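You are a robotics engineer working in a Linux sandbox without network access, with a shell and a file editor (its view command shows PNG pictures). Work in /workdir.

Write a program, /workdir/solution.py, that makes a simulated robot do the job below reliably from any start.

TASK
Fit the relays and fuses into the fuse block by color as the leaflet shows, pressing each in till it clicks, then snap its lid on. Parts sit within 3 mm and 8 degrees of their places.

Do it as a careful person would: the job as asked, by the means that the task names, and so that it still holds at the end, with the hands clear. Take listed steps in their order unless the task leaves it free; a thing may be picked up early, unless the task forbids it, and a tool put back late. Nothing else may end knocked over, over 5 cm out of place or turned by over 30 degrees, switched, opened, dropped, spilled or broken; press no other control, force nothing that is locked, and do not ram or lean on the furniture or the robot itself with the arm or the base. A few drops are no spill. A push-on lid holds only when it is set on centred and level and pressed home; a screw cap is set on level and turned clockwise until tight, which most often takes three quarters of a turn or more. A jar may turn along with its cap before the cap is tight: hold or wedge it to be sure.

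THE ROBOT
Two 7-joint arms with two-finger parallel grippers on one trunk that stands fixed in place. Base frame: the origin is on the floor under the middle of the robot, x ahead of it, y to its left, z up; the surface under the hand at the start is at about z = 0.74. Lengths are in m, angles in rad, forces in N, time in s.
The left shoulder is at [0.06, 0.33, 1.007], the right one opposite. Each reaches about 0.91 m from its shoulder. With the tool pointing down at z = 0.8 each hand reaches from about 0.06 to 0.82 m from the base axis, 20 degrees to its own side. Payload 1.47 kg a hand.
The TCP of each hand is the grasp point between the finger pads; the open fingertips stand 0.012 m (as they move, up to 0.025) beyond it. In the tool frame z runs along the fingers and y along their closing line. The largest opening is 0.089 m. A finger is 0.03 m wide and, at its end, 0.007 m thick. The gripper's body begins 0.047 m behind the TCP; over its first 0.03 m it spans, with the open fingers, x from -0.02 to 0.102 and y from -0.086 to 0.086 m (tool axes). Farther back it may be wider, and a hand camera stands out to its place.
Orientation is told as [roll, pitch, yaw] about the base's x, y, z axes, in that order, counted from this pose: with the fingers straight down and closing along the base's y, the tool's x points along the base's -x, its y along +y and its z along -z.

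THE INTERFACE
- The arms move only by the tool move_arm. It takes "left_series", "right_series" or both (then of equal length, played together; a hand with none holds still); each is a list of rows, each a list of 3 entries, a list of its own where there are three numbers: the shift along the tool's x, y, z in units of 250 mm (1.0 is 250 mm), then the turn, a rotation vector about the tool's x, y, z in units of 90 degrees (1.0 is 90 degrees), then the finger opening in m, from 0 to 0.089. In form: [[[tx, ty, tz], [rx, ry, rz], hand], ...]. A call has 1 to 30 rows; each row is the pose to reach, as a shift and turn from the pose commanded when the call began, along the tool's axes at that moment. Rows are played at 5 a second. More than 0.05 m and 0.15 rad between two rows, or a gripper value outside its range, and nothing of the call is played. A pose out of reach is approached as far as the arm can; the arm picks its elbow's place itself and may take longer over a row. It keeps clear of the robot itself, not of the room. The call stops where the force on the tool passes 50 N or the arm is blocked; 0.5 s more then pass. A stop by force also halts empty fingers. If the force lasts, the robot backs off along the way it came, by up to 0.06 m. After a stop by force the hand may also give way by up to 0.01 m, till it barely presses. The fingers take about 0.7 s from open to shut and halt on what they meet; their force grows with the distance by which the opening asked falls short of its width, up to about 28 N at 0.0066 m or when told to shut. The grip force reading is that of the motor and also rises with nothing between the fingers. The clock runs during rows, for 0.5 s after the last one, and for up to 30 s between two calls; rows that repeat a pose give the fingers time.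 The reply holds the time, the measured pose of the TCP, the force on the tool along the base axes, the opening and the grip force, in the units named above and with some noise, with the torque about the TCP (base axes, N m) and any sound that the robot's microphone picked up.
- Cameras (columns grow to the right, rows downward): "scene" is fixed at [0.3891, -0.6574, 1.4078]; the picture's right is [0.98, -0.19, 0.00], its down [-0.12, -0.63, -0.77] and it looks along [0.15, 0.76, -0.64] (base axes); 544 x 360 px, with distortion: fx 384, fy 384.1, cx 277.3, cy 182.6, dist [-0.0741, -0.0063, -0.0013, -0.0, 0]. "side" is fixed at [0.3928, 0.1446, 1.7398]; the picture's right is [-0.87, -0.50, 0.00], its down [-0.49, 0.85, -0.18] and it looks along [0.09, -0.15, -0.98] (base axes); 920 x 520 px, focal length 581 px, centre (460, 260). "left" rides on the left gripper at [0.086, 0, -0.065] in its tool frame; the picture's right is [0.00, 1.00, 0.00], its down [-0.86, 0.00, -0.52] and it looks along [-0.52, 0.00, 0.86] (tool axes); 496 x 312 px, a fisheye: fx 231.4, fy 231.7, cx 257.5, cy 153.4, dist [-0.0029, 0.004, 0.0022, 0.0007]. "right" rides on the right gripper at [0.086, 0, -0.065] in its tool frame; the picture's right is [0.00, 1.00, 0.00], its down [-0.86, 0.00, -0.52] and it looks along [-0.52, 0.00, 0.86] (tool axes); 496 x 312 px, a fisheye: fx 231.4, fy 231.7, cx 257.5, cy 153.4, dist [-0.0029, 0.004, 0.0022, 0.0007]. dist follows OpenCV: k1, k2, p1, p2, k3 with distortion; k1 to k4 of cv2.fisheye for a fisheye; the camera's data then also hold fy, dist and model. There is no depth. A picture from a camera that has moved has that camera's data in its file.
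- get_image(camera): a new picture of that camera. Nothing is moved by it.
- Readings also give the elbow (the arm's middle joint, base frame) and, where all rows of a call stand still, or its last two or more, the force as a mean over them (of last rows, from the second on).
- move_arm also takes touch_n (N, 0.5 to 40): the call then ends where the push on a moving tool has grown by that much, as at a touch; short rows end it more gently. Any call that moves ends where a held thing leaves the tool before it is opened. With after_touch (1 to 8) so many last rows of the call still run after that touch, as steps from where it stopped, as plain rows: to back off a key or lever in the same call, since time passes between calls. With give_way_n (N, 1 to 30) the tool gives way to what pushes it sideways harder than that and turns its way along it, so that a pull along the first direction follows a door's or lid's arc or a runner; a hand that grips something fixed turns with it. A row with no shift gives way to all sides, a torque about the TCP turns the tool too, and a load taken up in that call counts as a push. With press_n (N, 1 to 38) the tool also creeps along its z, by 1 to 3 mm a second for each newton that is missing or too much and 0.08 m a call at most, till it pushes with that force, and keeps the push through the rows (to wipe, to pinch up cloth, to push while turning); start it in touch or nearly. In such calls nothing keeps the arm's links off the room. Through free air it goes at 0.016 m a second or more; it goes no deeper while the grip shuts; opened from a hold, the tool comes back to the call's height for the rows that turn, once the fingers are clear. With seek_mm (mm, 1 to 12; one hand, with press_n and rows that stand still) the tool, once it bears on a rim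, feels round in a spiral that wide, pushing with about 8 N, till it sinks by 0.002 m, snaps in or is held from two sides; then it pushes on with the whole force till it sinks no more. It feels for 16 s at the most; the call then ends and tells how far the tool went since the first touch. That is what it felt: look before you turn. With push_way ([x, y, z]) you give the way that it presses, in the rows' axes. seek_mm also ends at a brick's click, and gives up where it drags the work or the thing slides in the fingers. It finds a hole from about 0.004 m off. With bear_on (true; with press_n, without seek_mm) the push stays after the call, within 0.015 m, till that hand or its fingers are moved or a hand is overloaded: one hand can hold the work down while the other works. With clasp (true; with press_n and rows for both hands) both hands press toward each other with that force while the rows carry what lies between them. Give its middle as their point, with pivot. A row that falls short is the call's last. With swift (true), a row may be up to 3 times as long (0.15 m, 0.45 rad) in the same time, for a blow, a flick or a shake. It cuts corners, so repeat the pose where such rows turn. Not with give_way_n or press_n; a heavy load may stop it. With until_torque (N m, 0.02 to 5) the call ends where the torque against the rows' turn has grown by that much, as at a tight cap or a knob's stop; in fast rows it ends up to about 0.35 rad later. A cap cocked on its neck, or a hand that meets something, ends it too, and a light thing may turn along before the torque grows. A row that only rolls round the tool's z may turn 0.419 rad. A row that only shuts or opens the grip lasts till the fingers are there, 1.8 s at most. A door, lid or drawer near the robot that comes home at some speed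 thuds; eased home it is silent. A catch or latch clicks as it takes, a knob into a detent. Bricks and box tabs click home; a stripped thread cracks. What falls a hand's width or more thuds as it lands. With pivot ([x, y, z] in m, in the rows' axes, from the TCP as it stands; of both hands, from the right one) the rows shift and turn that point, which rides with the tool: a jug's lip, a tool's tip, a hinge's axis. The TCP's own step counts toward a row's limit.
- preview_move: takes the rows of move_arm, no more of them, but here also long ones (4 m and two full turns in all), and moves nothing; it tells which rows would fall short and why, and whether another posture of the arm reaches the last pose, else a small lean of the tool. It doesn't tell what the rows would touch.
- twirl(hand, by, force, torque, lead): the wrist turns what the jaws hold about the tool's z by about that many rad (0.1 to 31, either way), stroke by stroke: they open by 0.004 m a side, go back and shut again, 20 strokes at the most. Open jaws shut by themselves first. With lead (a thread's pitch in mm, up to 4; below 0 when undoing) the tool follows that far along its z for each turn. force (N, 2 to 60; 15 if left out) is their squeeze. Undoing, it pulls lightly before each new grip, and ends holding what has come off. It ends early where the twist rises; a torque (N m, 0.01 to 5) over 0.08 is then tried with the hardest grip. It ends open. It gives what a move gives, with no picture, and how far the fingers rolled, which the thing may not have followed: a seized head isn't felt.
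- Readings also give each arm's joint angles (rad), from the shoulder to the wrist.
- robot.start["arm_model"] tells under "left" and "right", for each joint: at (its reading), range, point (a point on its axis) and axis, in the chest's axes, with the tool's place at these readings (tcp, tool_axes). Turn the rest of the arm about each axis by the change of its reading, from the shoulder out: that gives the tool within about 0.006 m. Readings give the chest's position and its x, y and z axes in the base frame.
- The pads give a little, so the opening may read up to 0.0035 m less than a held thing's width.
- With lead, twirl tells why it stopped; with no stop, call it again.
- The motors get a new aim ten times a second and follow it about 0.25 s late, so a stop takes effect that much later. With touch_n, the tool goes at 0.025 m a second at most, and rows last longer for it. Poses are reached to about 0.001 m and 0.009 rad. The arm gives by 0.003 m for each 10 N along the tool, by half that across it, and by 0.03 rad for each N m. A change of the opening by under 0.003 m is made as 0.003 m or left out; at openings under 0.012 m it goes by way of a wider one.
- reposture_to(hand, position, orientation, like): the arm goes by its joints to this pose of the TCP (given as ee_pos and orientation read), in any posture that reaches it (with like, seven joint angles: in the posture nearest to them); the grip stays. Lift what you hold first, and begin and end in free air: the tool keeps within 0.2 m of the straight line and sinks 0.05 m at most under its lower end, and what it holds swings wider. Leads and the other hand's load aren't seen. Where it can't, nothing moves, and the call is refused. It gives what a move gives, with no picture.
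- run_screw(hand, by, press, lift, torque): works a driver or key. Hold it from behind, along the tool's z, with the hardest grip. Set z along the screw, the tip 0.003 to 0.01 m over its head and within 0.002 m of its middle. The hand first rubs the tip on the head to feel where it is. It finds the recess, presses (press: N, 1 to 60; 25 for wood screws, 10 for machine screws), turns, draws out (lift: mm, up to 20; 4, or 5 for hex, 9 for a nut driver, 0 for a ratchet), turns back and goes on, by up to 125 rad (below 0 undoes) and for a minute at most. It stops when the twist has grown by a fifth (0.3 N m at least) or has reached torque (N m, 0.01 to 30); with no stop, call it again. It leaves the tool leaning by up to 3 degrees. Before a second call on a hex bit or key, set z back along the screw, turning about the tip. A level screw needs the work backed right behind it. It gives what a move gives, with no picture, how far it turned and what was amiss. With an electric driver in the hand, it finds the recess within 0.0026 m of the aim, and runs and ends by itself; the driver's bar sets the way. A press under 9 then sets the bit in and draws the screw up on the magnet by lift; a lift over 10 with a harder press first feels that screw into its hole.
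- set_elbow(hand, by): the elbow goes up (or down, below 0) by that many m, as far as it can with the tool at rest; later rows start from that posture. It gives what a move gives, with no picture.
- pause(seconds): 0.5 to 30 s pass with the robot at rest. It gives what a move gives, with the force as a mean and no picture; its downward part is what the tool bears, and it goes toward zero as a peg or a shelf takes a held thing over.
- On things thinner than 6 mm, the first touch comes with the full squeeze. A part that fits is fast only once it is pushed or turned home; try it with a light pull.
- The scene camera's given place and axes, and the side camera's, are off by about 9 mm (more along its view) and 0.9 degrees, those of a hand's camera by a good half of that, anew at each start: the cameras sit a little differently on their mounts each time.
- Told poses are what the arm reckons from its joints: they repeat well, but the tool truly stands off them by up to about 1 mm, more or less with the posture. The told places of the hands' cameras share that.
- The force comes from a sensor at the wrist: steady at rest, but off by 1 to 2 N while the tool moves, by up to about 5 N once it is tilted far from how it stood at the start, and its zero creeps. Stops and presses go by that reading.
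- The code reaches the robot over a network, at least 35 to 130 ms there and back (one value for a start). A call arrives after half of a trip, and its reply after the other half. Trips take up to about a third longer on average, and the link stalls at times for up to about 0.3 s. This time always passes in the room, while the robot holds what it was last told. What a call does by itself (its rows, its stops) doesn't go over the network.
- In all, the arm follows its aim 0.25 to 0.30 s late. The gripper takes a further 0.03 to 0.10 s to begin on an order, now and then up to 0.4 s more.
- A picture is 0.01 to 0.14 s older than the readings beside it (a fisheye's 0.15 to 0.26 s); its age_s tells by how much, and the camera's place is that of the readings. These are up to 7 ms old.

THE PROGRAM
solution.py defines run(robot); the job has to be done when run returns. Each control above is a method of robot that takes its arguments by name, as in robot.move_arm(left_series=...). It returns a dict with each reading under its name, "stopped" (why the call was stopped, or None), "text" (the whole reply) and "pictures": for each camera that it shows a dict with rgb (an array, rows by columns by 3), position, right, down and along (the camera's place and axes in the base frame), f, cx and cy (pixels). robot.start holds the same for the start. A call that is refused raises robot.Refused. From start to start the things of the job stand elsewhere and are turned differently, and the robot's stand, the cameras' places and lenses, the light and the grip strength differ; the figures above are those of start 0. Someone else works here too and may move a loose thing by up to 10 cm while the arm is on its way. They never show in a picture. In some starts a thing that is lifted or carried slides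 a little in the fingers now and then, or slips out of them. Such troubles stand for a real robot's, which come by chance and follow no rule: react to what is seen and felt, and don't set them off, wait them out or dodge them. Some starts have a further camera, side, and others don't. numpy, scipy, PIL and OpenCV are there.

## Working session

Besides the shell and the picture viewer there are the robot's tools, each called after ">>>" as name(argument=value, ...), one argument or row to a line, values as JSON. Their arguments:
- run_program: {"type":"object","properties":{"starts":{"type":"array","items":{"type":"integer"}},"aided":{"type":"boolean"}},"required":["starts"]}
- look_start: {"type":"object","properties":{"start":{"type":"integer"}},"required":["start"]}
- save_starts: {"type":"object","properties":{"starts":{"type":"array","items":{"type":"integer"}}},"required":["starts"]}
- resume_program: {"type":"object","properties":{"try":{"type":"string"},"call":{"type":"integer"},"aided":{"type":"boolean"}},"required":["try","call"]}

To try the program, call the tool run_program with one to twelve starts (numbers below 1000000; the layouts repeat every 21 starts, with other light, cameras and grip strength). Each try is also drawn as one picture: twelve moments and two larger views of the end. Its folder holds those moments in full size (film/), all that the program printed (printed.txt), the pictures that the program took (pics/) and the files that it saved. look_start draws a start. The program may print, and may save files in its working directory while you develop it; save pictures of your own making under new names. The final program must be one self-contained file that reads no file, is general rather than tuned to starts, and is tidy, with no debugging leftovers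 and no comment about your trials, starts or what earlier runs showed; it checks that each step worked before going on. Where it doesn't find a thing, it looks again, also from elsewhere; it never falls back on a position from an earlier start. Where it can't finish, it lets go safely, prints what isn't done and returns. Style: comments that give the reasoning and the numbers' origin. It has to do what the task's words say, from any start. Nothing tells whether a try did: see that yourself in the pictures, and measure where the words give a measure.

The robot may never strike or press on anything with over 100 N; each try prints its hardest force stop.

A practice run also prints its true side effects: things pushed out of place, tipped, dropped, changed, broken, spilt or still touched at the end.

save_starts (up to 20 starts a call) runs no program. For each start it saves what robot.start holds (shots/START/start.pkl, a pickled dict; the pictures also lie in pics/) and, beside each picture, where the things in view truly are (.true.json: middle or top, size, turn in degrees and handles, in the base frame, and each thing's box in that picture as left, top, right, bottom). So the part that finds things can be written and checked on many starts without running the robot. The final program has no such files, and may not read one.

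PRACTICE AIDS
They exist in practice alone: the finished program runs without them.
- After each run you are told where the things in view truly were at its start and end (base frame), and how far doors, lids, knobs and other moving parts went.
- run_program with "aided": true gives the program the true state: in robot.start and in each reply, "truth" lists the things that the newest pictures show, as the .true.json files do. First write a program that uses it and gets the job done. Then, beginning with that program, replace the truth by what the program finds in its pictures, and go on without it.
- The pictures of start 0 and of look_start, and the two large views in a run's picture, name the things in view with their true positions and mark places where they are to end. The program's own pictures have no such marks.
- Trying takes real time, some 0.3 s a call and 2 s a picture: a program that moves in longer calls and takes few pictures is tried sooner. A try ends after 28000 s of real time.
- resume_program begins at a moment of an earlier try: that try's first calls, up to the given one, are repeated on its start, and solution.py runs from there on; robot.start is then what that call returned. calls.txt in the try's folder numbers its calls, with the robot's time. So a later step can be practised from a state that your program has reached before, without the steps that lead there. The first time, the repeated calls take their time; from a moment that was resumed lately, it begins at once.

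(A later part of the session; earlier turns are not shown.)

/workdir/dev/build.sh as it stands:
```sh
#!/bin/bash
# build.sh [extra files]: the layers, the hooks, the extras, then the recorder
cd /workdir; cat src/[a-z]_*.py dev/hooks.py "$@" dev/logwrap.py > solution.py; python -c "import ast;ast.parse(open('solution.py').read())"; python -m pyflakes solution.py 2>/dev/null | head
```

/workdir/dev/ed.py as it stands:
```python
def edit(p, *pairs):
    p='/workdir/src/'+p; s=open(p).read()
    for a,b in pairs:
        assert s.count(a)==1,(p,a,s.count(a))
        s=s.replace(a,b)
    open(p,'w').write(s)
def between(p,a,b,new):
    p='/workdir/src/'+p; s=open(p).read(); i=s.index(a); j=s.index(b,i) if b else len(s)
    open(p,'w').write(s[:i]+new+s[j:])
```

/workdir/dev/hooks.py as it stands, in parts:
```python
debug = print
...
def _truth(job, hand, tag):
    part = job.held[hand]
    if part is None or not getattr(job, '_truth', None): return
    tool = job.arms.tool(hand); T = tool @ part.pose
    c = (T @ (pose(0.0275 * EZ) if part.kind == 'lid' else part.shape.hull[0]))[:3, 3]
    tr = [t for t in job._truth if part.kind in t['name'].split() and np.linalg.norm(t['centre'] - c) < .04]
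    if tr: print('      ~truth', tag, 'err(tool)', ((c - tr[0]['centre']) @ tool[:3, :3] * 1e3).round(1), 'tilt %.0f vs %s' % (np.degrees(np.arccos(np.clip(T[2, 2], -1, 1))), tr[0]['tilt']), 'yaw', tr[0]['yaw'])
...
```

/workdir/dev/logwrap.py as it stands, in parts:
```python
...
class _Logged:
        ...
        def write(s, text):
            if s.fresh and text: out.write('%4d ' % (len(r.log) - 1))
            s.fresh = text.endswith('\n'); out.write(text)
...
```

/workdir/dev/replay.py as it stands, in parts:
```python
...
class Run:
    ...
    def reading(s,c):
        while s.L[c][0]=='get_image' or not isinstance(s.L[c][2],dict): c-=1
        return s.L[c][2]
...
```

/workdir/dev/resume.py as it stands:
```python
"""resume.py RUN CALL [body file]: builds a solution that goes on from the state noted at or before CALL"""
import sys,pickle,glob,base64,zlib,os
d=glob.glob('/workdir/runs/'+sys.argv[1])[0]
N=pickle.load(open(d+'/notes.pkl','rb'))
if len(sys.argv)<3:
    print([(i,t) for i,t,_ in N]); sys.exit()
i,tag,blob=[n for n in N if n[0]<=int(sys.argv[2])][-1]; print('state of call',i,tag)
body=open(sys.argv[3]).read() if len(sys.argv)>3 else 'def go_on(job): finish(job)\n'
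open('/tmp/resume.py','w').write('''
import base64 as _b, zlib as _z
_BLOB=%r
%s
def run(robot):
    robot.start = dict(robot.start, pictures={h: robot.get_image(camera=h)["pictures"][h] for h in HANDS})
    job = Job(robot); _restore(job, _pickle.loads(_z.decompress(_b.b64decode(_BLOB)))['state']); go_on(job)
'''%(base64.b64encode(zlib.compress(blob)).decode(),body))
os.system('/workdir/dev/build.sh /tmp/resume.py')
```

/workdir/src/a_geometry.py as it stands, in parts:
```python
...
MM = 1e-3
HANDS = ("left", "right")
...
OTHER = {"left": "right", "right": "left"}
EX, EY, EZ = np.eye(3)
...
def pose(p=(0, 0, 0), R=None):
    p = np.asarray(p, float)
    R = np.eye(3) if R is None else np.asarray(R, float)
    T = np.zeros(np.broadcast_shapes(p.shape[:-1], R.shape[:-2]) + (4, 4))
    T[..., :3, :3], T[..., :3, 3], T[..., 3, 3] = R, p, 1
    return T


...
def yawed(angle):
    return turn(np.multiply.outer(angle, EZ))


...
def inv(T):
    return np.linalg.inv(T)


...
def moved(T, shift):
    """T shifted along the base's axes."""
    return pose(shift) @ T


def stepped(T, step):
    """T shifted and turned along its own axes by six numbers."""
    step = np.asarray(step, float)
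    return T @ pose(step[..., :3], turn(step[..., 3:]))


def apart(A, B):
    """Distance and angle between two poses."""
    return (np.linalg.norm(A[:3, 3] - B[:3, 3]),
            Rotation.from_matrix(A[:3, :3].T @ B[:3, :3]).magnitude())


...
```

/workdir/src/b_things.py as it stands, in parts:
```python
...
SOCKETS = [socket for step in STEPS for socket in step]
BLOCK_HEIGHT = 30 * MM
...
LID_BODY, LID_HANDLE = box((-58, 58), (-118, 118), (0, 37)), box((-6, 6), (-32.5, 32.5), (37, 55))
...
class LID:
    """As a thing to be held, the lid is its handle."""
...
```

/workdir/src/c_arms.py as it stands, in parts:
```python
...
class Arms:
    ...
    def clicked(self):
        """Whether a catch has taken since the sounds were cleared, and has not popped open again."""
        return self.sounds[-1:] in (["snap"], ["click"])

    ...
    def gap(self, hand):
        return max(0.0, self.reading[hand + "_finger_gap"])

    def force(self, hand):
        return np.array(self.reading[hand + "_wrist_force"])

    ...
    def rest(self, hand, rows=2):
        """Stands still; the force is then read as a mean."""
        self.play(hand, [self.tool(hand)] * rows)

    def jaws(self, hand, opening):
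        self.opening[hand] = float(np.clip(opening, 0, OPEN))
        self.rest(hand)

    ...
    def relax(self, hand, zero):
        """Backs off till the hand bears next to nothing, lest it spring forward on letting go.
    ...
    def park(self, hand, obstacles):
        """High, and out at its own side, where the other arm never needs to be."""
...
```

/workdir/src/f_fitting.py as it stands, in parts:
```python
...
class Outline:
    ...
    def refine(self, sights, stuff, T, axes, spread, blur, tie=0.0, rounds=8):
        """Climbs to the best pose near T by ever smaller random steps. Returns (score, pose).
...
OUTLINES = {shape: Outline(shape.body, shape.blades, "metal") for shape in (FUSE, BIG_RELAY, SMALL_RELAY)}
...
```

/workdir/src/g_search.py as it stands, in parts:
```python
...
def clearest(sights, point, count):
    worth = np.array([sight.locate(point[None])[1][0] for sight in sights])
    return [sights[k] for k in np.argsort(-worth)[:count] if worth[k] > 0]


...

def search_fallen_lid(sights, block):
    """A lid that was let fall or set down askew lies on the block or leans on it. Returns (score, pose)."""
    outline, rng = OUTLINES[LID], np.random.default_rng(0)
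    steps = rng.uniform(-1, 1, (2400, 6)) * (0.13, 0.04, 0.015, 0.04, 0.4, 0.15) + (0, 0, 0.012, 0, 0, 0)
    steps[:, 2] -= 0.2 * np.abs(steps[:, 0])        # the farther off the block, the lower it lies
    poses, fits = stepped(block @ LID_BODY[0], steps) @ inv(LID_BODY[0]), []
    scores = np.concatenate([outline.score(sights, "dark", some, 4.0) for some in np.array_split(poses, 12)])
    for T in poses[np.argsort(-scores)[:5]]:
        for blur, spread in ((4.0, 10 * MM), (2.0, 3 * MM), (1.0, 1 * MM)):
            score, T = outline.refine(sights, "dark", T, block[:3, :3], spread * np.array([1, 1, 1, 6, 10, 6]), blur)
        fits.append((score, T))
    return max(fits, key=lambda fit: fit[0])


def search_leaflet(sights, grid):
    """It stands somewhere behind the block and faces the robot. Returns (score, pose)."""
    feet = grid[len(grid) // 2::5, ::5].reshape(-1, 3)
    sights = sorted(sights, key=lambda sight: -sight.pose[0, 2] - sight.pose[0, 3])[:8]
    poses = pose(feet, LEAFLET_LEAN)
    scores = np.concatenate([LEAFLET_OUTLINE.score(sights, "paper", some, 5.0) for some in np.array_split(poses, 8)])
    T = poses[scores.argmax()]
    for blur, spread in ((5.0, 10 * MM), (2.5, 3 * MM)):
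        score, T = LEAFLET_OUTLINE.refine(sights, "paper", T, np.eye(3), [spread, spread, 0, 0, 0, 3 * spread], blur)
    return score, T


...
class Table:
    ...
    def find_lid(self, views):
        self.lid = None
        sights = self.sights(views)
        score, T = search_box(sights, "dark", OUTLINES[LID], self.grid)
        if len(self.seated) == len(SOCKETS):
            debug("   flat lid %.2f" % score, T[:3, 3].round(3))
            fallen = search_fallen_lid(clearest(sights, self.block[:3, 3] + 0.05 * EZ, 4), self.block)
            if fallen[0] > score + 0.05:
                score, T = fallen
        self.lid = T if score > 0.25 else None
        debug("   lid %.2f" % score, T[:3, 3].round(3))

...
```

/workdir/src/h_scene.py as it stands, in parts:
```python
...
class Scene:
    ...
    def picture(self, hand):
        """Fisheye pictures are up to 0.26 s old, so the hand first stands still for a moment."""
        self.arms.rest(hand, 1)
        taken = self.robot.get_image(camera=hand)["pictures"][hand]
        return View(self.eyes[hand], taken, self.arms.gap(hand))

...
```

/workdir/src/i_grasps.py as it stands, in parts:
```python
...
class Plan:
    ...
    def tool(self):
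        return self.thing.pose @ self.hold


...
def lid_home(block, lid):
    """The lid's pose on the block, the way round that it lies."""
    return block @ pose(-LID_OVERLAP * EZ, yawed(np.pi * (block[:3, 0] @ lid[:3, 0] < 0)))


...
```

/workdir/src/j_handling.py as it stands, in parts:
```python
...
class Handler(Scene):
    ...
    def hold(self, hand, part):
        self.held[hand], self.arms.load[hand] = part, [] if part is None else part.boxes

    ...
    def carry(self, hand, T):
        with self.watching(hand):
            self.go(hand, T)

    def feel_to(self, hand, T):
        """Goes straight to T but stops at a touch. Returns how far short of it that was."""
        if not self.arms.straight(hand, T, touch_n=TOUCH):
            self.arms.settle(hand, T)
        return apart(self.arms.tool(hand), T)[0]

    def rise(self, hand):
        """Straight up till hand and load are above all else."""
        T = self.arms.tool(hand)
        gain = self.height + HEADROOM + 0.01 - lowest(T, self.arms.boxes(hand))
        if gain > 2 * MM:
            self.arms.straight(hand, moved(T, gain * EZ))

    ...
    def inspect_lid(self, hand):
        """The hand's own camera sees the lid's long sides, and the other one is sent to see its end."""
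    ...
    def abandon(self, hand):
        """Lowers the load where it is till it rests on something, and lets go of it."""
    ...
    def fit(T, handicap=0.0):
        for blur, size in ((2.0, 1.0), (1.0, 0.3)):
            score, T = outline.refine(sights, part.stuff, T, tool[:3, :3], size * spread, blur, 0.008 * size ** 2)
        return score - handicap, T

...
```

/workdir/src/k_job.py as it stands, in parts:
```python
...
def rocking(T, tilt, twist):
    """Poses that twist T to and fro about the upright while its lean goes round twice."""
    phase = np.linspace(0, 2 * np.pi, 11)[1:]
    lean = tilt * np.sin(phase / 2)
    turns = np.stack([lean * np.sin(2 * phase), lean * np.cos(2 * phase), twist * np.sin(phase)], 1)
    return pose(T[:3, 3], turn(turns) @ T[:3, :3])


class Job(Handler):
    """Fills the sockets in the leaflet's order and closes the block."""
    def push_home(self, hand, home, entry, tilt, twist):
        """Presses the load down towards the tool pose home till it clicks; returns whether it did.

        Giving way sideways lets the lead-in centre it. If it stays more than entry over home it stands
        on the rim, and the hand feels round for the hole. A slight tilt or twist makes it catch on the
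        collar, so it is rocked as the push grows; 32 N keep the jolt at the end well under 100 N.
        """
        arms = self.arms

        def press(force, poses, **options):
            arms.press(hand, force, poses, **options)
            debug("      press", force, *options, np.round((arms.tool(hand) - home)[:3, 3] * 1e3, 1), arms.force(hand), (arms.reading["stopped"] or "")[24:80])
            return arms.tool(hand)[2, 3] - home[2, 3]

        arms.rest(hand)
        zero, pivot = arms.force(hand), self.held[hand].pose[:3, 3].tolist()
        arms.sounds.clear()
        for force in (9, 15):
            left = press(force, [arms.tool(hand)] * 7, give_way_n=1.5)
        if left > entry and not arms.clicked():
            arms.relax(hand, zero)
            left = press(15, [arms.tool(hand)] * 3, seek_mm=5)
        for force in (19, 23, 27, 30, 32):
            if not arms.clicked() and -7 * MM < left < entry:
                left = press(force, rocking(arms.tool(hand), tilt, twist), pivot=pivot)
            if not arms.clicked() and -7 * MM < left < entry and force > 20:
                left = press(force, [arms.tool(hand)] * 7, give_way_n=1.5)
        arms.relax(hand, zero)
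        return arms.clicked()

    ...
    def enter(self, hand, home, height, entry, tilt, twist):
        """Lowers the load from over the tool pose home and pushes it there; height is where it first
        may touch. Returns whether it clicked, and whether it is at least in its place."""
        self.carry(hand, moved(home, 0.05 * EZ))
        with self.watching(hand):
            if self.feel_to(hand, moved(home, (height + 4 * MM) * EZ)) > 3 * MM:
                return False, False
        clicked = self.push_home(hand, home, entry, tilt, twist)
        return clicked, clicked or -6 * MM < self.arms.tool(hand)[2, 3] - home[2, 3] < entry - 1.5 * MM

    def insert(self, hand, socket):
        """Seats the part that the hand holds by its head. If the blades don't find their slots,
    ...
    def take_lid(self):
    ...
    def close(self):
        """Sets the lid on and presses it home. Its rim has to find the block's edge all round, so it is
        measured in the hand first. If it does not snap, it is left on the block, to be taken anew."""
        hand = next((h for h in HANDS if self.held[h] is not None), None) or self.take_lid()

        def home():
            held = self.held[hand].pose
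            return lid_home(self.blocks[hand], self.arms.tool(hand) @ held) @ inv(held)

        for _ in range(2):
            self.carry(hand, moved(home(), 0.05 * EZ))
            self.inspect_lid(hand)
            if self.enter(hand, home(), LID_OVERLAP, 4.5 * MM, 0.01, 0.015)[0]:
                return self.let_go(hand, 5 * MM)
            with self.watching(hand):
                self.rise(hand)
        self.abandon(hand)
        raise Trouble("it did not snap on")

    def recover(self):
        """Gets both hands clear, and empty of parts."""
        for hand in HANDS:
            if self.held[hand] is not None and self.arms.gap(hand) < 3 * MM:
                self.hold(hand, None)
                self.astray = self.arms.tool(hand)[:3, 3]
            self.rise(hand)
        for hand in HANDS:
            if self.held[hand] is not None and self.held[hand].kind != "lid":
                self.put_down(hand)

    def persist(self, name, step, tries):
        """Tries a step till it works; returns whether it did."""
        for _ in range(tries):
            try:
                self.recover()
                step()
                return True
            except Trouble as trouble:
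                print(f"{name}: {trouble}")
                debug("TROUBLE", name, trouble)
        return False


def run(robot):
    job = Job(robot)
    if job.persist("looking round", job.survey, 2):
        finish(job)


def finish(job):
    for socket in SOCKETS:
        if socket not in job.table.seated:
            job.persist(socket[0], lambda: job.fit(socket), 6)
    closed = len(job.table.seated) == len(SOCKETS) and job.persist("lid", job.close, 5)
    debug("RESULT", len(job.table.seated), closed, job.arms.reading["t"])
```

View /workdir/runs/021_start3/film.png

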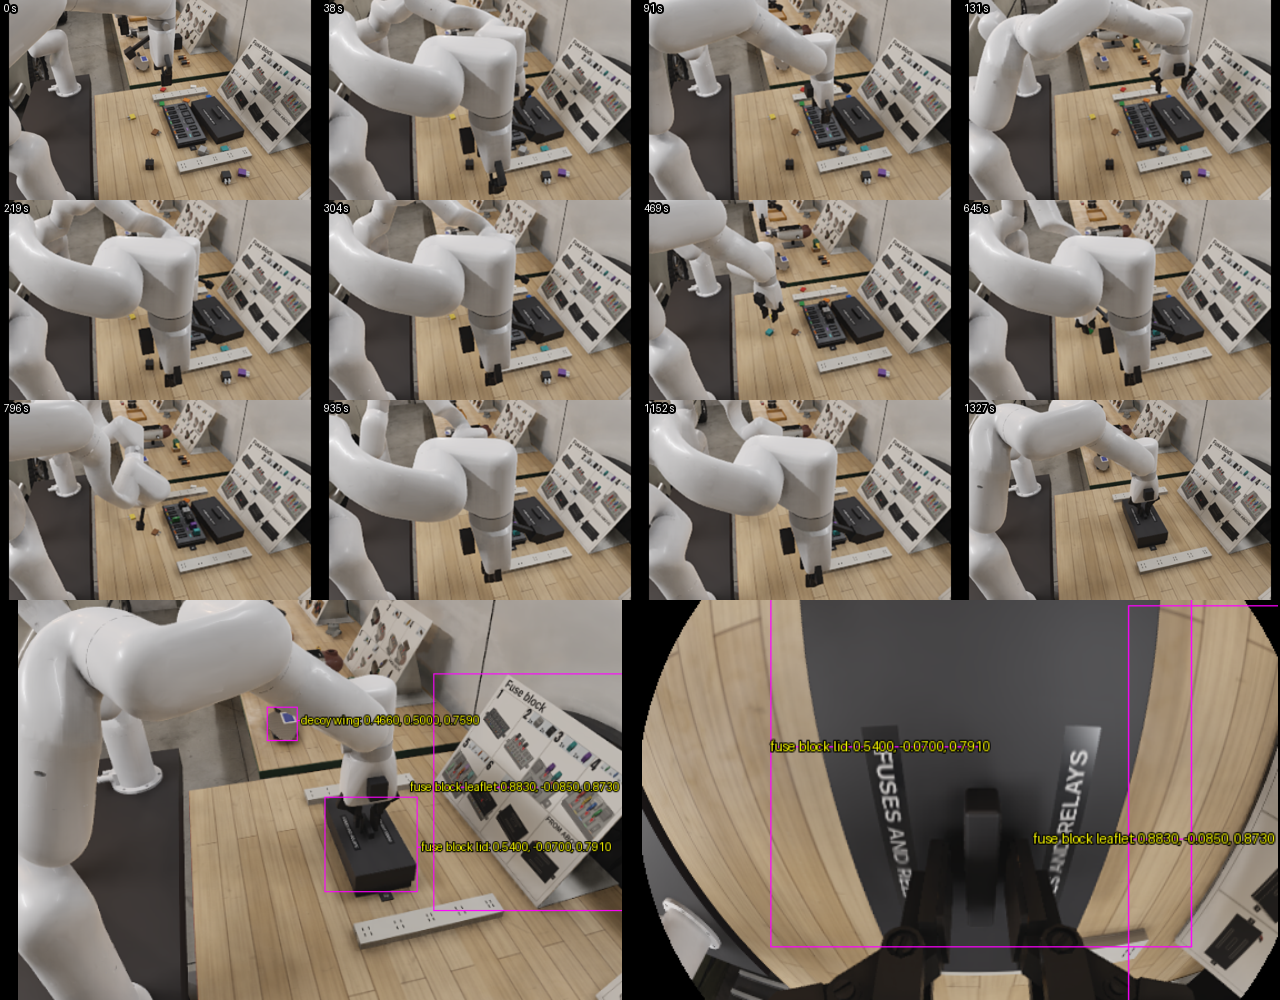

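```bash
cd /workdir && cat > /tmp/body.py <<'E'
def go_on(job):
    arms=job.arms; hand=job.take_lid()
    def home():
        held=job.held[hand].pose
        return lid_home(job.blocks[hand], arms.tool(hand)@held)@inv(held)
    job.carry(hand,moved(home(),0.05*EZ)); job.inspect_lid(hand); H=home()
    for dx,dy,da in ((0,1.5,0),(0,-2.5,0),(0,3.5,0),(2,0,0),(-3,0,0),(0,0,1.2),(2,2,0),(-2,-3,.7)):
        T=moved(H,np.array([dx,dy,0])*MM)@pose(R=yawed(np.radians(da)))
        job.carry(hand,moved(T,0.045*EZ)); job.feel_to(hand,moved(T,0.01*EZ)); arms.rest(hand); zero=arms.force(hand); arms.sounds.clear()
        def show(tag): print(dx,dy,da,tag,np.round((arms.tool(hand)-H)[:3,3]*1e3,1),'%.1f'%np.degrees(apart(arms.tool(hand),H)[1]),arms.force(hand),arms.reading[hand+'_ft_torque'],(arms.reading['stopped'] or '')[:150],arms.reading['t'])
        for f in (9,12): arms.press(hand,f,[arms.tool(hand)]*7,give_way_n=1.5)
        show('press')
        if arms.tool(hand)[2,3]-H[2,3]>1.4*MM:
            arms.relax(hand,zero); arms.press(hand,11,[arms.tool(hand)]*3,seek_mm=5); show('seek')
        arms.relax(hand,zero); job.rise(hand); job.picture(hand); _truth(job,hand,'now')
        if arms.gap(hand)<3*MM: return
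E
python dev/resume.py 020_start3 832 /tmp/body.py
```

```text
state of call 832 close
```

>>> resume_program(
  try="020_start3",
  call=832,
  aided=true,
)

```text
start 3: the program ran to its end; ended at 1575 s after 174 calls; force stops 0; side effects: fuse block lid is still touched; picture: runs/022_start3/film.png
truly, at the start (base frame, m): red fuse middle [0.52, 0.206, 0.744], turned 139.0 degrees; yellow fuse middle [0.341, 0.034, 0.744], turned -171.0 degrees; blue fuse middle [0.727, 0.082, 0.744], turned 8.0 degrees; green fuse middle [0.486, 0.091, 0.744], turned 171.0 degrees; brown fuse middle [0.425, -0.085, 0.744], turned -41.0 degrees; orange fuse middle [0.604, 0.082, 0.744], turned -134.0 degrees; white fuse middle [0.676, 0.179, 0.744], turned -79.0 degrees; black relay middle [0.597, -0.357, 0.754], turned -100.0 degrees; grey relay middle [0.568, -0.233, 0.754], turned -43.0 degrees; black relay middle [0.369, -0.234, 0.754], turned 75.0 degrees; purple relay middle [0.665, -0.351, 0.748], turned -29.0 degrees; teal relay middle [0.654, -0.238, 0.748], turned -2.0 degrees; fuse block lid middle [0.68, -0.08, 0.767], turned -85.0 degrees
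truly, at the end (base frame, m): white fuse middle [0.511, -0.154, 0.775], turned -90.0 degrees; teal relay middle [0.565, -0.158, 0.777], turned -90.0 degrees; fuse block lid middle [0.54, -0.071, 0.837], turned -90.0 degrees; decoy wing middle [0.466, 0.5, 0.759], turned 180.0 degrees; fuse block leaflet middle [0.883, -0.085, 0.873], turned -88.0 degrees; decoy battery middle [0.713, 0.421, 0.757], turned 0.0 degrees; decoy battery middle [0.713, 0.483, 0.757], turned 0.0 degrees; spacer sleeve middle [0.503, -0.49, 0.751], turned -90.0 degrees; carbon drag washer middle [0.58, -0.493, 0.761], turned -90.0 degrees; knurled handle nut middle [0.658, -0.485, 0.746], turned -90.0 degrees
```

```bash
cd /workdir && cut -c1-260 runs/022_start3/debug.txt
```

```text
   2 lid right room 5.3 worth 5.2 [0.0, 0.0, -1.0, 0.067]
   6    confirm lid 0.55 [-0.2 -4.9]
  13    take right fit short 1.1 [-0.5 -1.4  0.6]
  15    gap 12.2 of 12.0 [ 0.  -1.4  0.2]
  26       ~truth before err(tool) [-4.3  0.4  0.4] tilt 0 vs 0 yaw -90.0
  26    measure right 0.35 [ 4.8  0.  -0.5] 0.1 deg
  26       ~truth after  err(tool) [ 0.4  0.4 -0.1] tilt 0 vs 0 yaw -90.0
  34 0 1.5 0 press [-0.8  0.   4.5] 0.7 [-0.4 -2.5  9.1] [0.55, 0.01, -0.01]  1311.8
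  41 0 1.5 0 seek [0.5 0.8 4.2] 2.5 [-3.7 -4.9  9.7] [0.39, -0.16, -0.09]  1336.2
  46       ~truth now err(tool) [ 0.1 -1.  -2.6] tilt 3 vs 1 yaw -90.0
  54 0 -2.5 0 press [-0.3 -0.4  4. ] 0.5 [-2.3 -1.  11.9] [-0.01, -0.07, -0.01]  1352.5
  60 0 -2.5 0 seek [-0.2  0.9  3.5] 2.5 [ 1.2 -5.   4.1] [0.19, -0.36, -0.38]  1375.5
  69       ~truth now err(tool) [-0.4 -0.5 -2.3] tilt 3 vs 1 yaw -89.0
  77 0 3.5 0 press [-0.7  5.   5.5] 0.9 [-2.3 -1.2 10.5] [-0.21, -0.04, 0.02]  1396.6
  83    heard: snap
  83 0 3.5 0 seek [-0.8 -0.5  2.1] 1.0 [-0.8 -2.   0.6] [0.45, -0.13, 0.04] stopped in row 3 (right hand): it sank and bears again, or is held from two sides; the commanded pose is now the measured one 1412.9
  84    heard: pop
  86       ~truth now err(tool) [ 0.5 -0.4 -2.1] tilt 1 vs 0 yaw -90.0
  92 2 0 0 press [ 3.9 -0.1  5.9] 0.9 [-0.9 -1.9 10.1] [0.21, -0.05, -0.05]  1424.9
  96 2 0 0 seek [0.4 0.  3.1] 1.9 [-2.7 -2.2  2.7] [0.29, -0.29, -0.04] stopped in row 3 (right hand): it sank and bears again, or is held from two sides; the commanded pose is now the measured one 1439.4
 101       ~truth now err(tool) [ 0.6 -0.8 -1.2] tilt 2 vs 1 yaw -90.0
 109 -3 0 0 press [-0.9  0.2  2.5] 0.3 [-1.  -3.2 10.8] [0.11, -0.05, -0.01]  1455.7
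 115 -3 0 0 seek [0.3 0.6 2.2] 1.2 [-9.2 -2.2  6.4] [0.05, 0.07, -0.9]  1478.9
 123       ~truth now err(tool) [ 1.1  0.5 -1.3] tilt 1 vs 1 yaw -87.0
 131 0 0 1.2 press [-0.4  0.5  2. ] 0.6 [-0.8 -1.8 10. ] [0.06, -0.04, 0.0]  1498.8
 137 0 0 1.2 seek [-1.3  0.2  1.3] 0.3 [2.7 1.1 2.5] [0.16, -0.17, -0.05]  1521.9
 144       ~truth now err(tool) [ 0.8 -0.5 -0.4] tilt 1 vs 0 yaw -90.0
 151 2 2 0 press [3.6 1.1 4.1] 0.8 [-0.7 -4.1 10.9] [0.58, 0.09, 0.1]  1539.7
 156 2 2 0 seek [-0.9  0.3  0.8] 0.6 [ 0.  -1.8  1.4] [0.36, 0.0, 0.01] stopped in row 3 (right hand): it sank and bears again, or is held from two sides; the commanded pose is now the measured one 1553.4
 159       ~truth now err(tool) [0.5 0.  0.9] tilt 1 vs 0 yaw -90.0
 165 -2 -3 0.7 press [-0.6 -0.3  0.8] 0.4 [-1.  -1.7 11.3] [-0.08, 0.04, -0.02]  1565.3
 174       ~truth now err(tool) [ 0.2 -0.3  0.9] tilt 0 vs 1 yaw -90.0
```

```bash
cd /workdir && cat > /tmp/e3.py <<'E'
import sys; sys.path.insert(0,'/workdir/dev')
from ed import *
edit('k_job.py',
('''            if not arms.clicked() and -7 * MM < left < entry:
                left = press(force, rocking(arms.tool(hand), tilt, twist), pivot=pivot)
            if not arms.clicked() and -7 * MM < left < entry and force > 20:
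''','''            if not arms.clicked() and abs(left) < 7.5 * MM:
                left = press(force, rocking(arms.tool(hand), tilt, twist), pivot=pivot)
            if not arms.clicked() and abs(left) < 7.5 * MM and force > 20:
'''),
("return clicked, clicked or -6 * MM < self.arms.tool(hand)[2, 3] - home[2, 3] < entry - 1.5 * MM","return clicked, clicked or abs(self.arms.tool(hand)[2, 3] - home[2, 3]) < 6 * MM"),
("LID_OVERLAP, 4.5 * MM, 0.01","LID_OVERLAP, 2.8 * MM, 0.01"))
E
python /tmp/e3.py; cat > /tmp/body.py <<'E'
def go_on(job):
    arms=job.arms
    for dx,dy,da in ((60,-5,3),(100,10,-4),(25,0,2),(4,6,0),(-12,-15,5)):
        got=[]
        job.persist('take',lambda: got.append(job.take_lid()),4)
        if not got: return
        hand=got[0]; held=job.held[hand].pose
        H=lid_home(job.blocks[hand], arms.tool(hand)@held)@inv(held)
        job.carry(hand,moved(H,np.array([dx,dy,50])*MM)@pose(R=yawed(np.radians(da))))
        job.picture(hand); _truth(job,hand,'held')
        arms.jaws(hand,0.03); job.hold(hand,None); job.astray=arms.tool(hand)[:3,3]
        job.picture(hand); print('DROPPED',dx,dy,[(t['centre'],t['tilt'],t['yaw']) for t in job._truth if 'lid' in t['name']])
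    finish(job)
E
python dev/resume.py 020_start3 832 /tmp/body.py
```

```text
state of call 832 close
```

>>> resume_program(
  try="020_start3",
  call=832,
  aided=true,
)

```text
start 3: the program ran to its end; ended at 1458 s after 129 calls; force stops 0; side effects: fuse block lid is still touched; picture: runs/023_start3/film.png
truly, at the start (base frame, m): red fuse middle [0.52, 0.206, 0.744], turned 139.0 degrees; yellow fuse middle [0.341, 0.034, 0.744], turned -171.0 degrees; blue fuse middle [0.727, 0.082, 0.744], turned 8.0 degrees; green fuse middle [0.486, 0.091, 0.744], turned 171.0 degrees; brown fuse middle [0.425, -0.085, 0.744], turned -41.0 degrees; orange fuse middle [0.604, 0.082, 0.744], turned -134.0 degrees; white fuse middle [0.676, 0.179, 0.744], turned -79.0 degrees; black relay middle [0.597, -0.357, 0.754], turned -100.0 degrees; grey relay middle [0.568, -0.233, 0.754], turned -43.0 degrees; black relay middle [0.369, -0.234, 0.754], turned 75.0 degrees; purple relay middle [0.665, -0.351, 0.748], turned -29.0 degrees; teal relay middle [0.654, -0.238, 0.748], turned -2.0 degrees; fuse block lid middle [0.68, -0.08, 0.767], turned -85.0 degrees
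truly, at the end (base frame, m): red fuse middle [0.511, 0.014, 0.776], turned 89.0 degrees; yellow fuse middle [0.511, -0.014, 0.775], turned 90.0 degrees; blue fuse middle [0.511, -0.042, 0.775], turned -90.0 degrees; green fuse middle [0.511, -0.07, 0.775], turned -91.0 degrees; brown fuse middle [0.511, -0.098, 0.776], turned -91.0 degrees; orange fuse middle [0.511, -0.126, 0.775], turned 90.0 degrees; white fuse middle [0.511, -0.154, 0.775], turned -90.0 degrees; black relay middle [0.565, -0.08, 0.777], turned -90.0 degrees; grey relay middle [0.565, -0.034, 0.777], turned -90.0 degrees; black relay middle [0.565, 0.012, 0.777], turned -90.0 degrees; purple relay middle [0.565, -0.122, 0.777], turned -90.0 degrees; teal relay middle [0.565, -0.158, 0.777], turned -90.0 degrees; fuse block lid middle [0.466, -0.193, 0.796], turned -113.0 degrees; decoy wing middle [0.466, 0.5, 0.759], turned 180.0 degrees; spacer sleeve middle [0.503, -0.49, 0.751], turned -90.0 degrees; carbon drag washer middle [0.58, -0.493, 0.761], turned -90.0 degrees
  89 TROUBLE take the right hand was stopped on its way: stopped in row 11 (right hand): the held thing left t
  92 TROUBLE take it is not where it was
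 111 TROUBLE take the fingers met something on their way down
 129 TROUBLE take the fingers met something on their way down
```

```bash
cd /workdir && cut -c1-200 runs/023_start3/debug.txt
```

```text
   2 lid right room 5.3 worth 5.2 [0.0, 0.0, -1.0, 0.067]
   6    confirm lid 0.54 [-0.1 -4.9]
  13    take right fit short 0.3 [-0.6 -1.5  0.1]
  14    gap 12.2 of 12.0 [-0.9 -1.8  0.2]
  18       ~truth held err(tool) [-4.3 -0.   0.9] tilt 0 vs 1 yaw -92.0
  21 DROPPED 60 -5 [([0.604, -0.078, 0.788], 15, -93.0)]
  31    flat lid 0.29 [ 0.606 -0.09   0.739]
  31    lid 0.57 [ 0.597 -0.077  0.761]
  31 lid right room 5.3 worth 5.2 [0.0, 0.0, -1.0, 0.067]
  35    confirm lid 0.40 [-0.3 -2.3]
  42    take right fit short 0.7 [ 0.4 -1.  -0.7]
  44    gap 12.2 of 12.0 [-1.   0.2 -0.1]
  48       ~truth held err(tool) [-3.1 -0.  -0.2] tilt 0 vs 0 yaw -86.0
  51 DROPPED 100 10 [([0.638, -0.045, 0.792], 29, -89.0)]
  60    flat lid 0.37 [ 0.635 -0.051  0.739]
  60    lid 0.68 [ 0.625 -0.045  0.768]
  60 lid right room 7.0 worth 3.5 [0.5, 0.0, -0.866, 0.065]
  63    confirm lid 0.77 [-0.1  0.1]
  70    take right fit short 1.1 [-0.4 -2.1 -0.2]
  72    gap 64.0 of 65.0 [-0.7 -2.2 -0.1]
  76       ~truth held err(tool) [ 3.5 -0.3 -4.3] tilt 1 vs 1 yaw -91.0
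  79 DROPPED 25 0 [([0.565, -0.07, 0.836], 1, -91.0)]
  88    flat lid 0.37 [ 0.404 -0.271  0.739]
  88    lid 0.37 [ 0.404 -0.271  0.739]
  88 lid right room 5.3 worth 6.0 [0.0, 0.0, -1.0, 0.067]
  89 take: the right hand was stopped on its way: stopped in row 11 (right hand): the held thing left the tool; the commanded pose is now the measured one
  89 TROUBLE take the right hand was stopped on its way: stopped in row 11 (right hand): the held thing left the tool; the commanded pose is now the measured one
  89 lid right room 5.3 worth 6.0 [0.0, 0.0, -1.0, 0.067]
  92    confirm lid 0.12 [5.3 0.1]
  92 take: it is not where it was
  92 TROUBLE take it is not where it was
 102    flat lid 0.37 [ 0.455 -0.194  0.739]
 102    lid 0.37 [ 0.455 -0.194  0.739]
 102 lid right room 5.3 worth 5.7 [0.0, 0.0, -1.0, 0.067]
 106    confirm lid 0.33 [ 0.4 -3.8]
 110    take right fit short 27.3 [-1.9 -2.3  3. ]
 111 take: the fingers met something on their way down
 111 TROUBLE take the fingers met something on their way down
 120    flat lid 0.34 [ 0.449 -0.217  0.739]
 120    lid 0.34 [ 0.449 -0.217  0.739]
 120 lid right room 5.3 worth 5.8 [0.0, 0.0, -1.0, 0.067]
 124    confirm lid 0.39 [-0.6 -2.1]
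 128    take right fit short 24.7 [-1.4 -3.2  2.2]
 129 take: the fingers met something on their way down
 129 TROUBLE take the fingers met something on their way down
```

```bash
cd /workdir && cat > /tmp/e4.py <<'E'
import sys; sys.path.insert(0,'/workdir/dev')
from ed import *
between('g_search.py','def search_fallen_lid(','def search_leaflet(','''def search_fallen_lid(sights, near, across):
    """A lid that has fallen may lie on other things or lean on them, within so far across from
    the pose near on the table. Returns (score, pose)."""
    outline, rng, fits = OUTLINES[LID], np.random.default_rng(0), [(0.0, near)]
    sights = clearest(sights, near[:3, 3] + 0.08 * EZ, 4)
    steps = rng.uniform(-1, 1, (2400, 6)) * (across, 0.04, 0.02, 0.1, 0.45, 0.15) + (0, 0, 0.025, 0, 0, 0)
    poses = stepped(near @ LID_BODY[0], steps) @ inv(LID_BODY[0])
    if sights:
        scores = np.concatenate([outline.score(sights, "dark", some, 4.0) for some in np.array_split(poses, 12)])
        for T in poses[np.argsort(-scores)[:5]]:
            for blur, size in ((4.0, 10 * MM), (2.0, 3 * MM), (1.0, 1 * MM)):
                score, T = outline.refine(sights, "dark", T, near[:3, :3], size * np.array([1, 1, 1, 6, 10, 6]), blur)
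            fits.append((score, T))
    return max(fits, key=lambda fit: fit[0])


''')
edit('g_search.py',
('''            fallen = search_fallen_lid(clearest(sights, self.block[:3, 3] + 0.05 * EZ, 4), self.block)
            if fallen[0] > score + 0.05:
                score, T = fallen
''','''            fallen = max(search_fallen_lid(sights, T, 0.03),
                         search_fallen_lid(sights, moved(self.block, -BLOCK_HEIGHT * EZ), 0.1), key=lambda fit: fit[0])
            if fallen[0] > score + 0.05:
                score, T = fallen
'''))
E
python /tmp/e4.py; sed -i 's/((60,-5,3),(100,10,-4),(25,0,2),(4,6,0),(-12,-15,5))/((25,0,2),(4,6,0),(-12,-15,5),(100,-70,8),(45,10,-3))/; s/arms.jaws(hand,0.03)/arms.jaws(hand,arms.gap(hand)+0.018)/' /tmp/body.py; python dev/resume.py 020_start3 832 /tmp/body.py
```

```text
state of call 832 close
```

>>> resume_program(
  try="020_start3",
  call=832,
  aided=true,
)

```text
start 3: the program ran to its end; ended at 1560 s after 184 calls; force stops 0; side effects: none; picture: runs/024_start3/film.png
truly, at the start (base frame, m): red fuse middle [0.52, 0.206, 0.744], turned 139.0 degrees; yellow fuse middle [0.341, 0.034, 0.744], turned -171.0 degrees; blue fuse middle [0.727, 0.082, 0.744], turned 8.0 degrees; green fuse middle [0.486, 0.091, 0.744], turned 171.0 degrees; brown fuse middle [0.425, -0.085, 0.744], turned -41.0 degrees; orange fuse middle [0.604, 0.082, 0.744], turned -134.0 degrees; white fuse middle [0.676, 0.179, 0.744], turned -79.0 degrees; black relay middle [0.597, -0.357, 0.754], turned -100.0 degrees; grey relay middle [0.568, -0.233, 0.754], turned -43.0 degrees; black relay middle [0.369, -0.234, 0.754], turned 75.0 degrees; purple relay middle [0.665, -0.351, 0.748], turned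 -29.0 degrees; teal relay middle [0.654, -0.238, 0.748], turned -2.0 degrees; fuse block lid middle [0.68, -0.08, 0.767], turned -85.0 degrees
truly, at the end (base frame, m): white fuse middle [0.511, -0.154, 0.775], turned -90.0 degrees; teal relay middle [0.565, -0.158, 0.777], turned -90.0 degrees; fuse block lid middle [0.54, -0.07, 0.791], turned -90.0 degrees; decoy wing middle [0.466, 0.5, 0.759], turned 180.0 degrees; fuse block leaflet middle [0.883, -0.085, 0.873], turned -88.0 degrees; decoy battery middle [0.713, 0.421, 0.757], turned 0.0 degrees; decoy battery middle [0.713, 0.483, 0.757], turned 0.0 degrees; spacer sleeve middle [0.503, -0.49, 0.751], turned -90.0 degrees; carbon drag washer middle [0.58, -0.493, 0.761], turned -90.0 degrees; knurled handle nut middle [0.658, -0.485, 0.746], turned -90.0 degrees
 184 RESULT 12 True 1559.6
```

```bash
cd /workdir && cut -c1-200 runs/024_start3/debug.txt
```

```text
   2 lid right room 5.3 worth 5.2 [0.0, 0.0, -1.0, 0.067]
   6    confirm lid 0.55 [-0.1 -4.5]
  13    take right fit short 1.1 [-0.7 -1.3  0.4]
  15    gap 12.2 of 12.0 [-1.1 -1.6  2. ]
  19       ~truth held err(tool) [-3.9 -0.4  0.5] tilt 0 vs 1 yaw -92.0
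  22 DROPPED 25 0 [([0.604, -0.062, 0.792], 29, -82.0)]
  32    flat lid 0.33 [ 0.605 -0.085  0.739]
  32    lid 0.66 [ 0.592 -0.063  0.768]
  32 lid right room 6.6 worth 4.2 [0.259, 0.0, -0.966, 0.062]
  35    confirm lid 0.74 [-0.5 -0.1]
  42    take right fit short 0.3 [ 0.  -1.1 -0.3]
  43    gap 64.0 of 65.0 [-0.8 -1.1  2. ]
  47       ~truth held err(tool) [ 0.8 -0.3 -0.8] tilt 0 vs 1 yaw -90.0
  50 DROPPED 4 6 [([0.593, -0.056, 0.791], 27, -79.0)]
  59    flat lid 0.27 [ 0.595 -0.084  0.739]
  59    lid 0.62 [ 0.582 -0.059  0.766]
  59 lid right room 6.6 worth 4.2 [0.259, 0.0, -0.966, 0.062]
  62    confirm lid 0.74 [-0.8 -0. ]
  69    take right fit short 0.9 [-0.7 -1.6 -0.5]
  71    gap 64.0 of 65.0 [-1.5 -1.4 -0.4]
  75       ~truth held err(tool) [ 0.2 -0.3 -0.3] tilt 1 vs 1 yaw -95.0
  78 DROPPED -12 -15 [([0.48, -0.089, 0.788], 18, -83.0)]
  87    flat lid 0.41 [ 0.481 -0.11   0.739]
  87    lid 0.67 [ 0.489 -0.087  0.762]
  87 lid right room 5.3 worth 5.8 [0.0, 0.0, -1.0, 0.067]
  91    confirm lid 0.43 [ 0.4 -2.2]
  98    take right fit short 0.5 [-0.7 -2.6  1.2]
  99    gap 12.2 of 12.0 [-1.  -2.6  1.8]
 103       ~truth held err(tool) [-2.5  0.2 -0.2] tilt 0 vs 1 yaw -98.0
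 106 DROPPED 100 -70 [([0.661, -0.12, 0.782], 15, -87.0)]
 115    flat lid 0.60 [ 0.662 -0.121  0.739]
 115    lid 0.78 [ 0.654 -0.121  0.755]
 115 lid right room 4.0 worth 4.4 [0.259, 0.0, -0.966, 0.069]
 119    confirm lid 0.48 [-0.   3.7]
 126    take right fit short 0.4 [ 0.5 -0.5  0.1]
 127    gap 12.2 of 12.0 [ 0.6 -0.2  0.4]
 132       ~truth held err(tool) [3.2 0.2 1.5] tilt 1 vs 1 yaw -87.0
 135 DROPPED 45 10 [([0.602, -0.053, 0.792], 29, -80.0)]
 144    flat lid 0.35 [ 0.603 -0.079  0.739]
 144    lid 0.63 [ 0.589 -0.055  0.768]
 144 lid right room 6.6 worth 4.2 [0.259, 0.0, -0.966, 0.062]
 147    confirm lid 0.73 [-0.2 -0.3]
 154    take right fit short 1.0 [-0.2 -1.6 -0.5]
 156    gap 64.0 of 65.0 [-0.6 -1.3 -0.8]
 168       ~truth before err(tool) [ 0.7 -0.3 -0.1] tilt 0 vs 1 yaw -90.0
 168    measure right 0.43 [ 0.7 -0.  -0. ] 0.2 deg
 168       ~truth after  err(tool) [ 1.3 -0.3 -0.2] tilt 0 vs 1 yaw -90.0
 172       ~truth at socket err(tool) [ 0.7 -0.2 -0.5] tilt 0 vs 1 yaw -90.0
 174       press 9 give_way_n [0.3 0.8 1.8] [-2.  -4.4  8.3] 
 175       press 15 give_way_n [0.3 0.8 1.7] [-2.  -3.8 13.5] 
 176    heard: snap
 176       press 19 pivot [0.  0.6 0.4] [-4.7 -4.7 17. ] 
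 184 RESULT 12 True 1559.6
```

```bash
cd /workdir && cat > /tmp/e5.py <<'E'
import sys; sys.path.insert(0,'/workdir/dev')
from ed import *
between('k_job.py','    def persist(self, name, step, tries):',None,'''    def persist(self, name, step, tries):
        """Tries a step till it works; returns whether it did."""
        for _ in range(tries):
            try:
                self.recover()
                step()
                return True
            except Trouble as trouble:
                print(f"{name}: {trouble}")
                debug("TROUBLE", name, trouble)
        return False

    def assemble(self):
        """Does what it can, and returns what is left undone.

        A part that defeats it gets another turn after the others, which may have been in its way.
        The lid goes on only over a full block.
        """
        def empty():
            return [socket for socket in SOCKETS if socket not in self.table.seated]

        for tries in (6, 3):
            for socket in empty():
                self.persist(f"{socket[0]} part", lambda: self.fit(socket), tries)
        if not empty() and self.persist("lid", self.close, 5):
            return []
        return [f"the {socket[0]} part is not fitted" for socket in empty()] + ["the lid is not on"]

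    def withdraw(self):
        """Ends with both hands empty and well clear of the work."""
        for hand in HANDS:
            with contextlib.suppress(Trouble):
                self.park(OTHER[hand])
            with contextlib.suppress(Trouble):
                if self.held[hand] is not None:
                    self.abandon(hand)
                self.rise(hand)
                self.park(hand)


def run(robot):
    job = Job(robot)
    undone = job.assemble() if job.persist("looking round", job.survey, 3) else ["nothing is fitted"]
    job.withdraw()
    print("Not done: " + "; ".join(undone) if undone else "All parts are fitted and the lid is snapped on.")
    debug("RESULT", undone, job.arms.reading["t"])
''')
edit('k_job.py',('''        for hand in HANDS:
            with contextlib.suppress(Trouble):
                self.park(OTHER[hand])
            with contextlib.suppress(Trouble):
''','''        for hand in sorted(HANDS, key=lambda h: self.held[h] is not None):
            with contextlib.suppress(Trouble):
'''))
s=open('/workdir/dev/resume.py').read().replace("'def go_on(job): finish(job)\\n'","'def go_on(job): finish(job)\\n'").replace("_BLOB=%r","def finish(job): u=job.assemble(); job.withdraw(); print('RESULT',u)\n_BLOB=%r"); open('/workdir/dev/resume.py','w').write(s)
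E
python /tmp/e5.py; dev/build.sh
```

```text
(no output)
```

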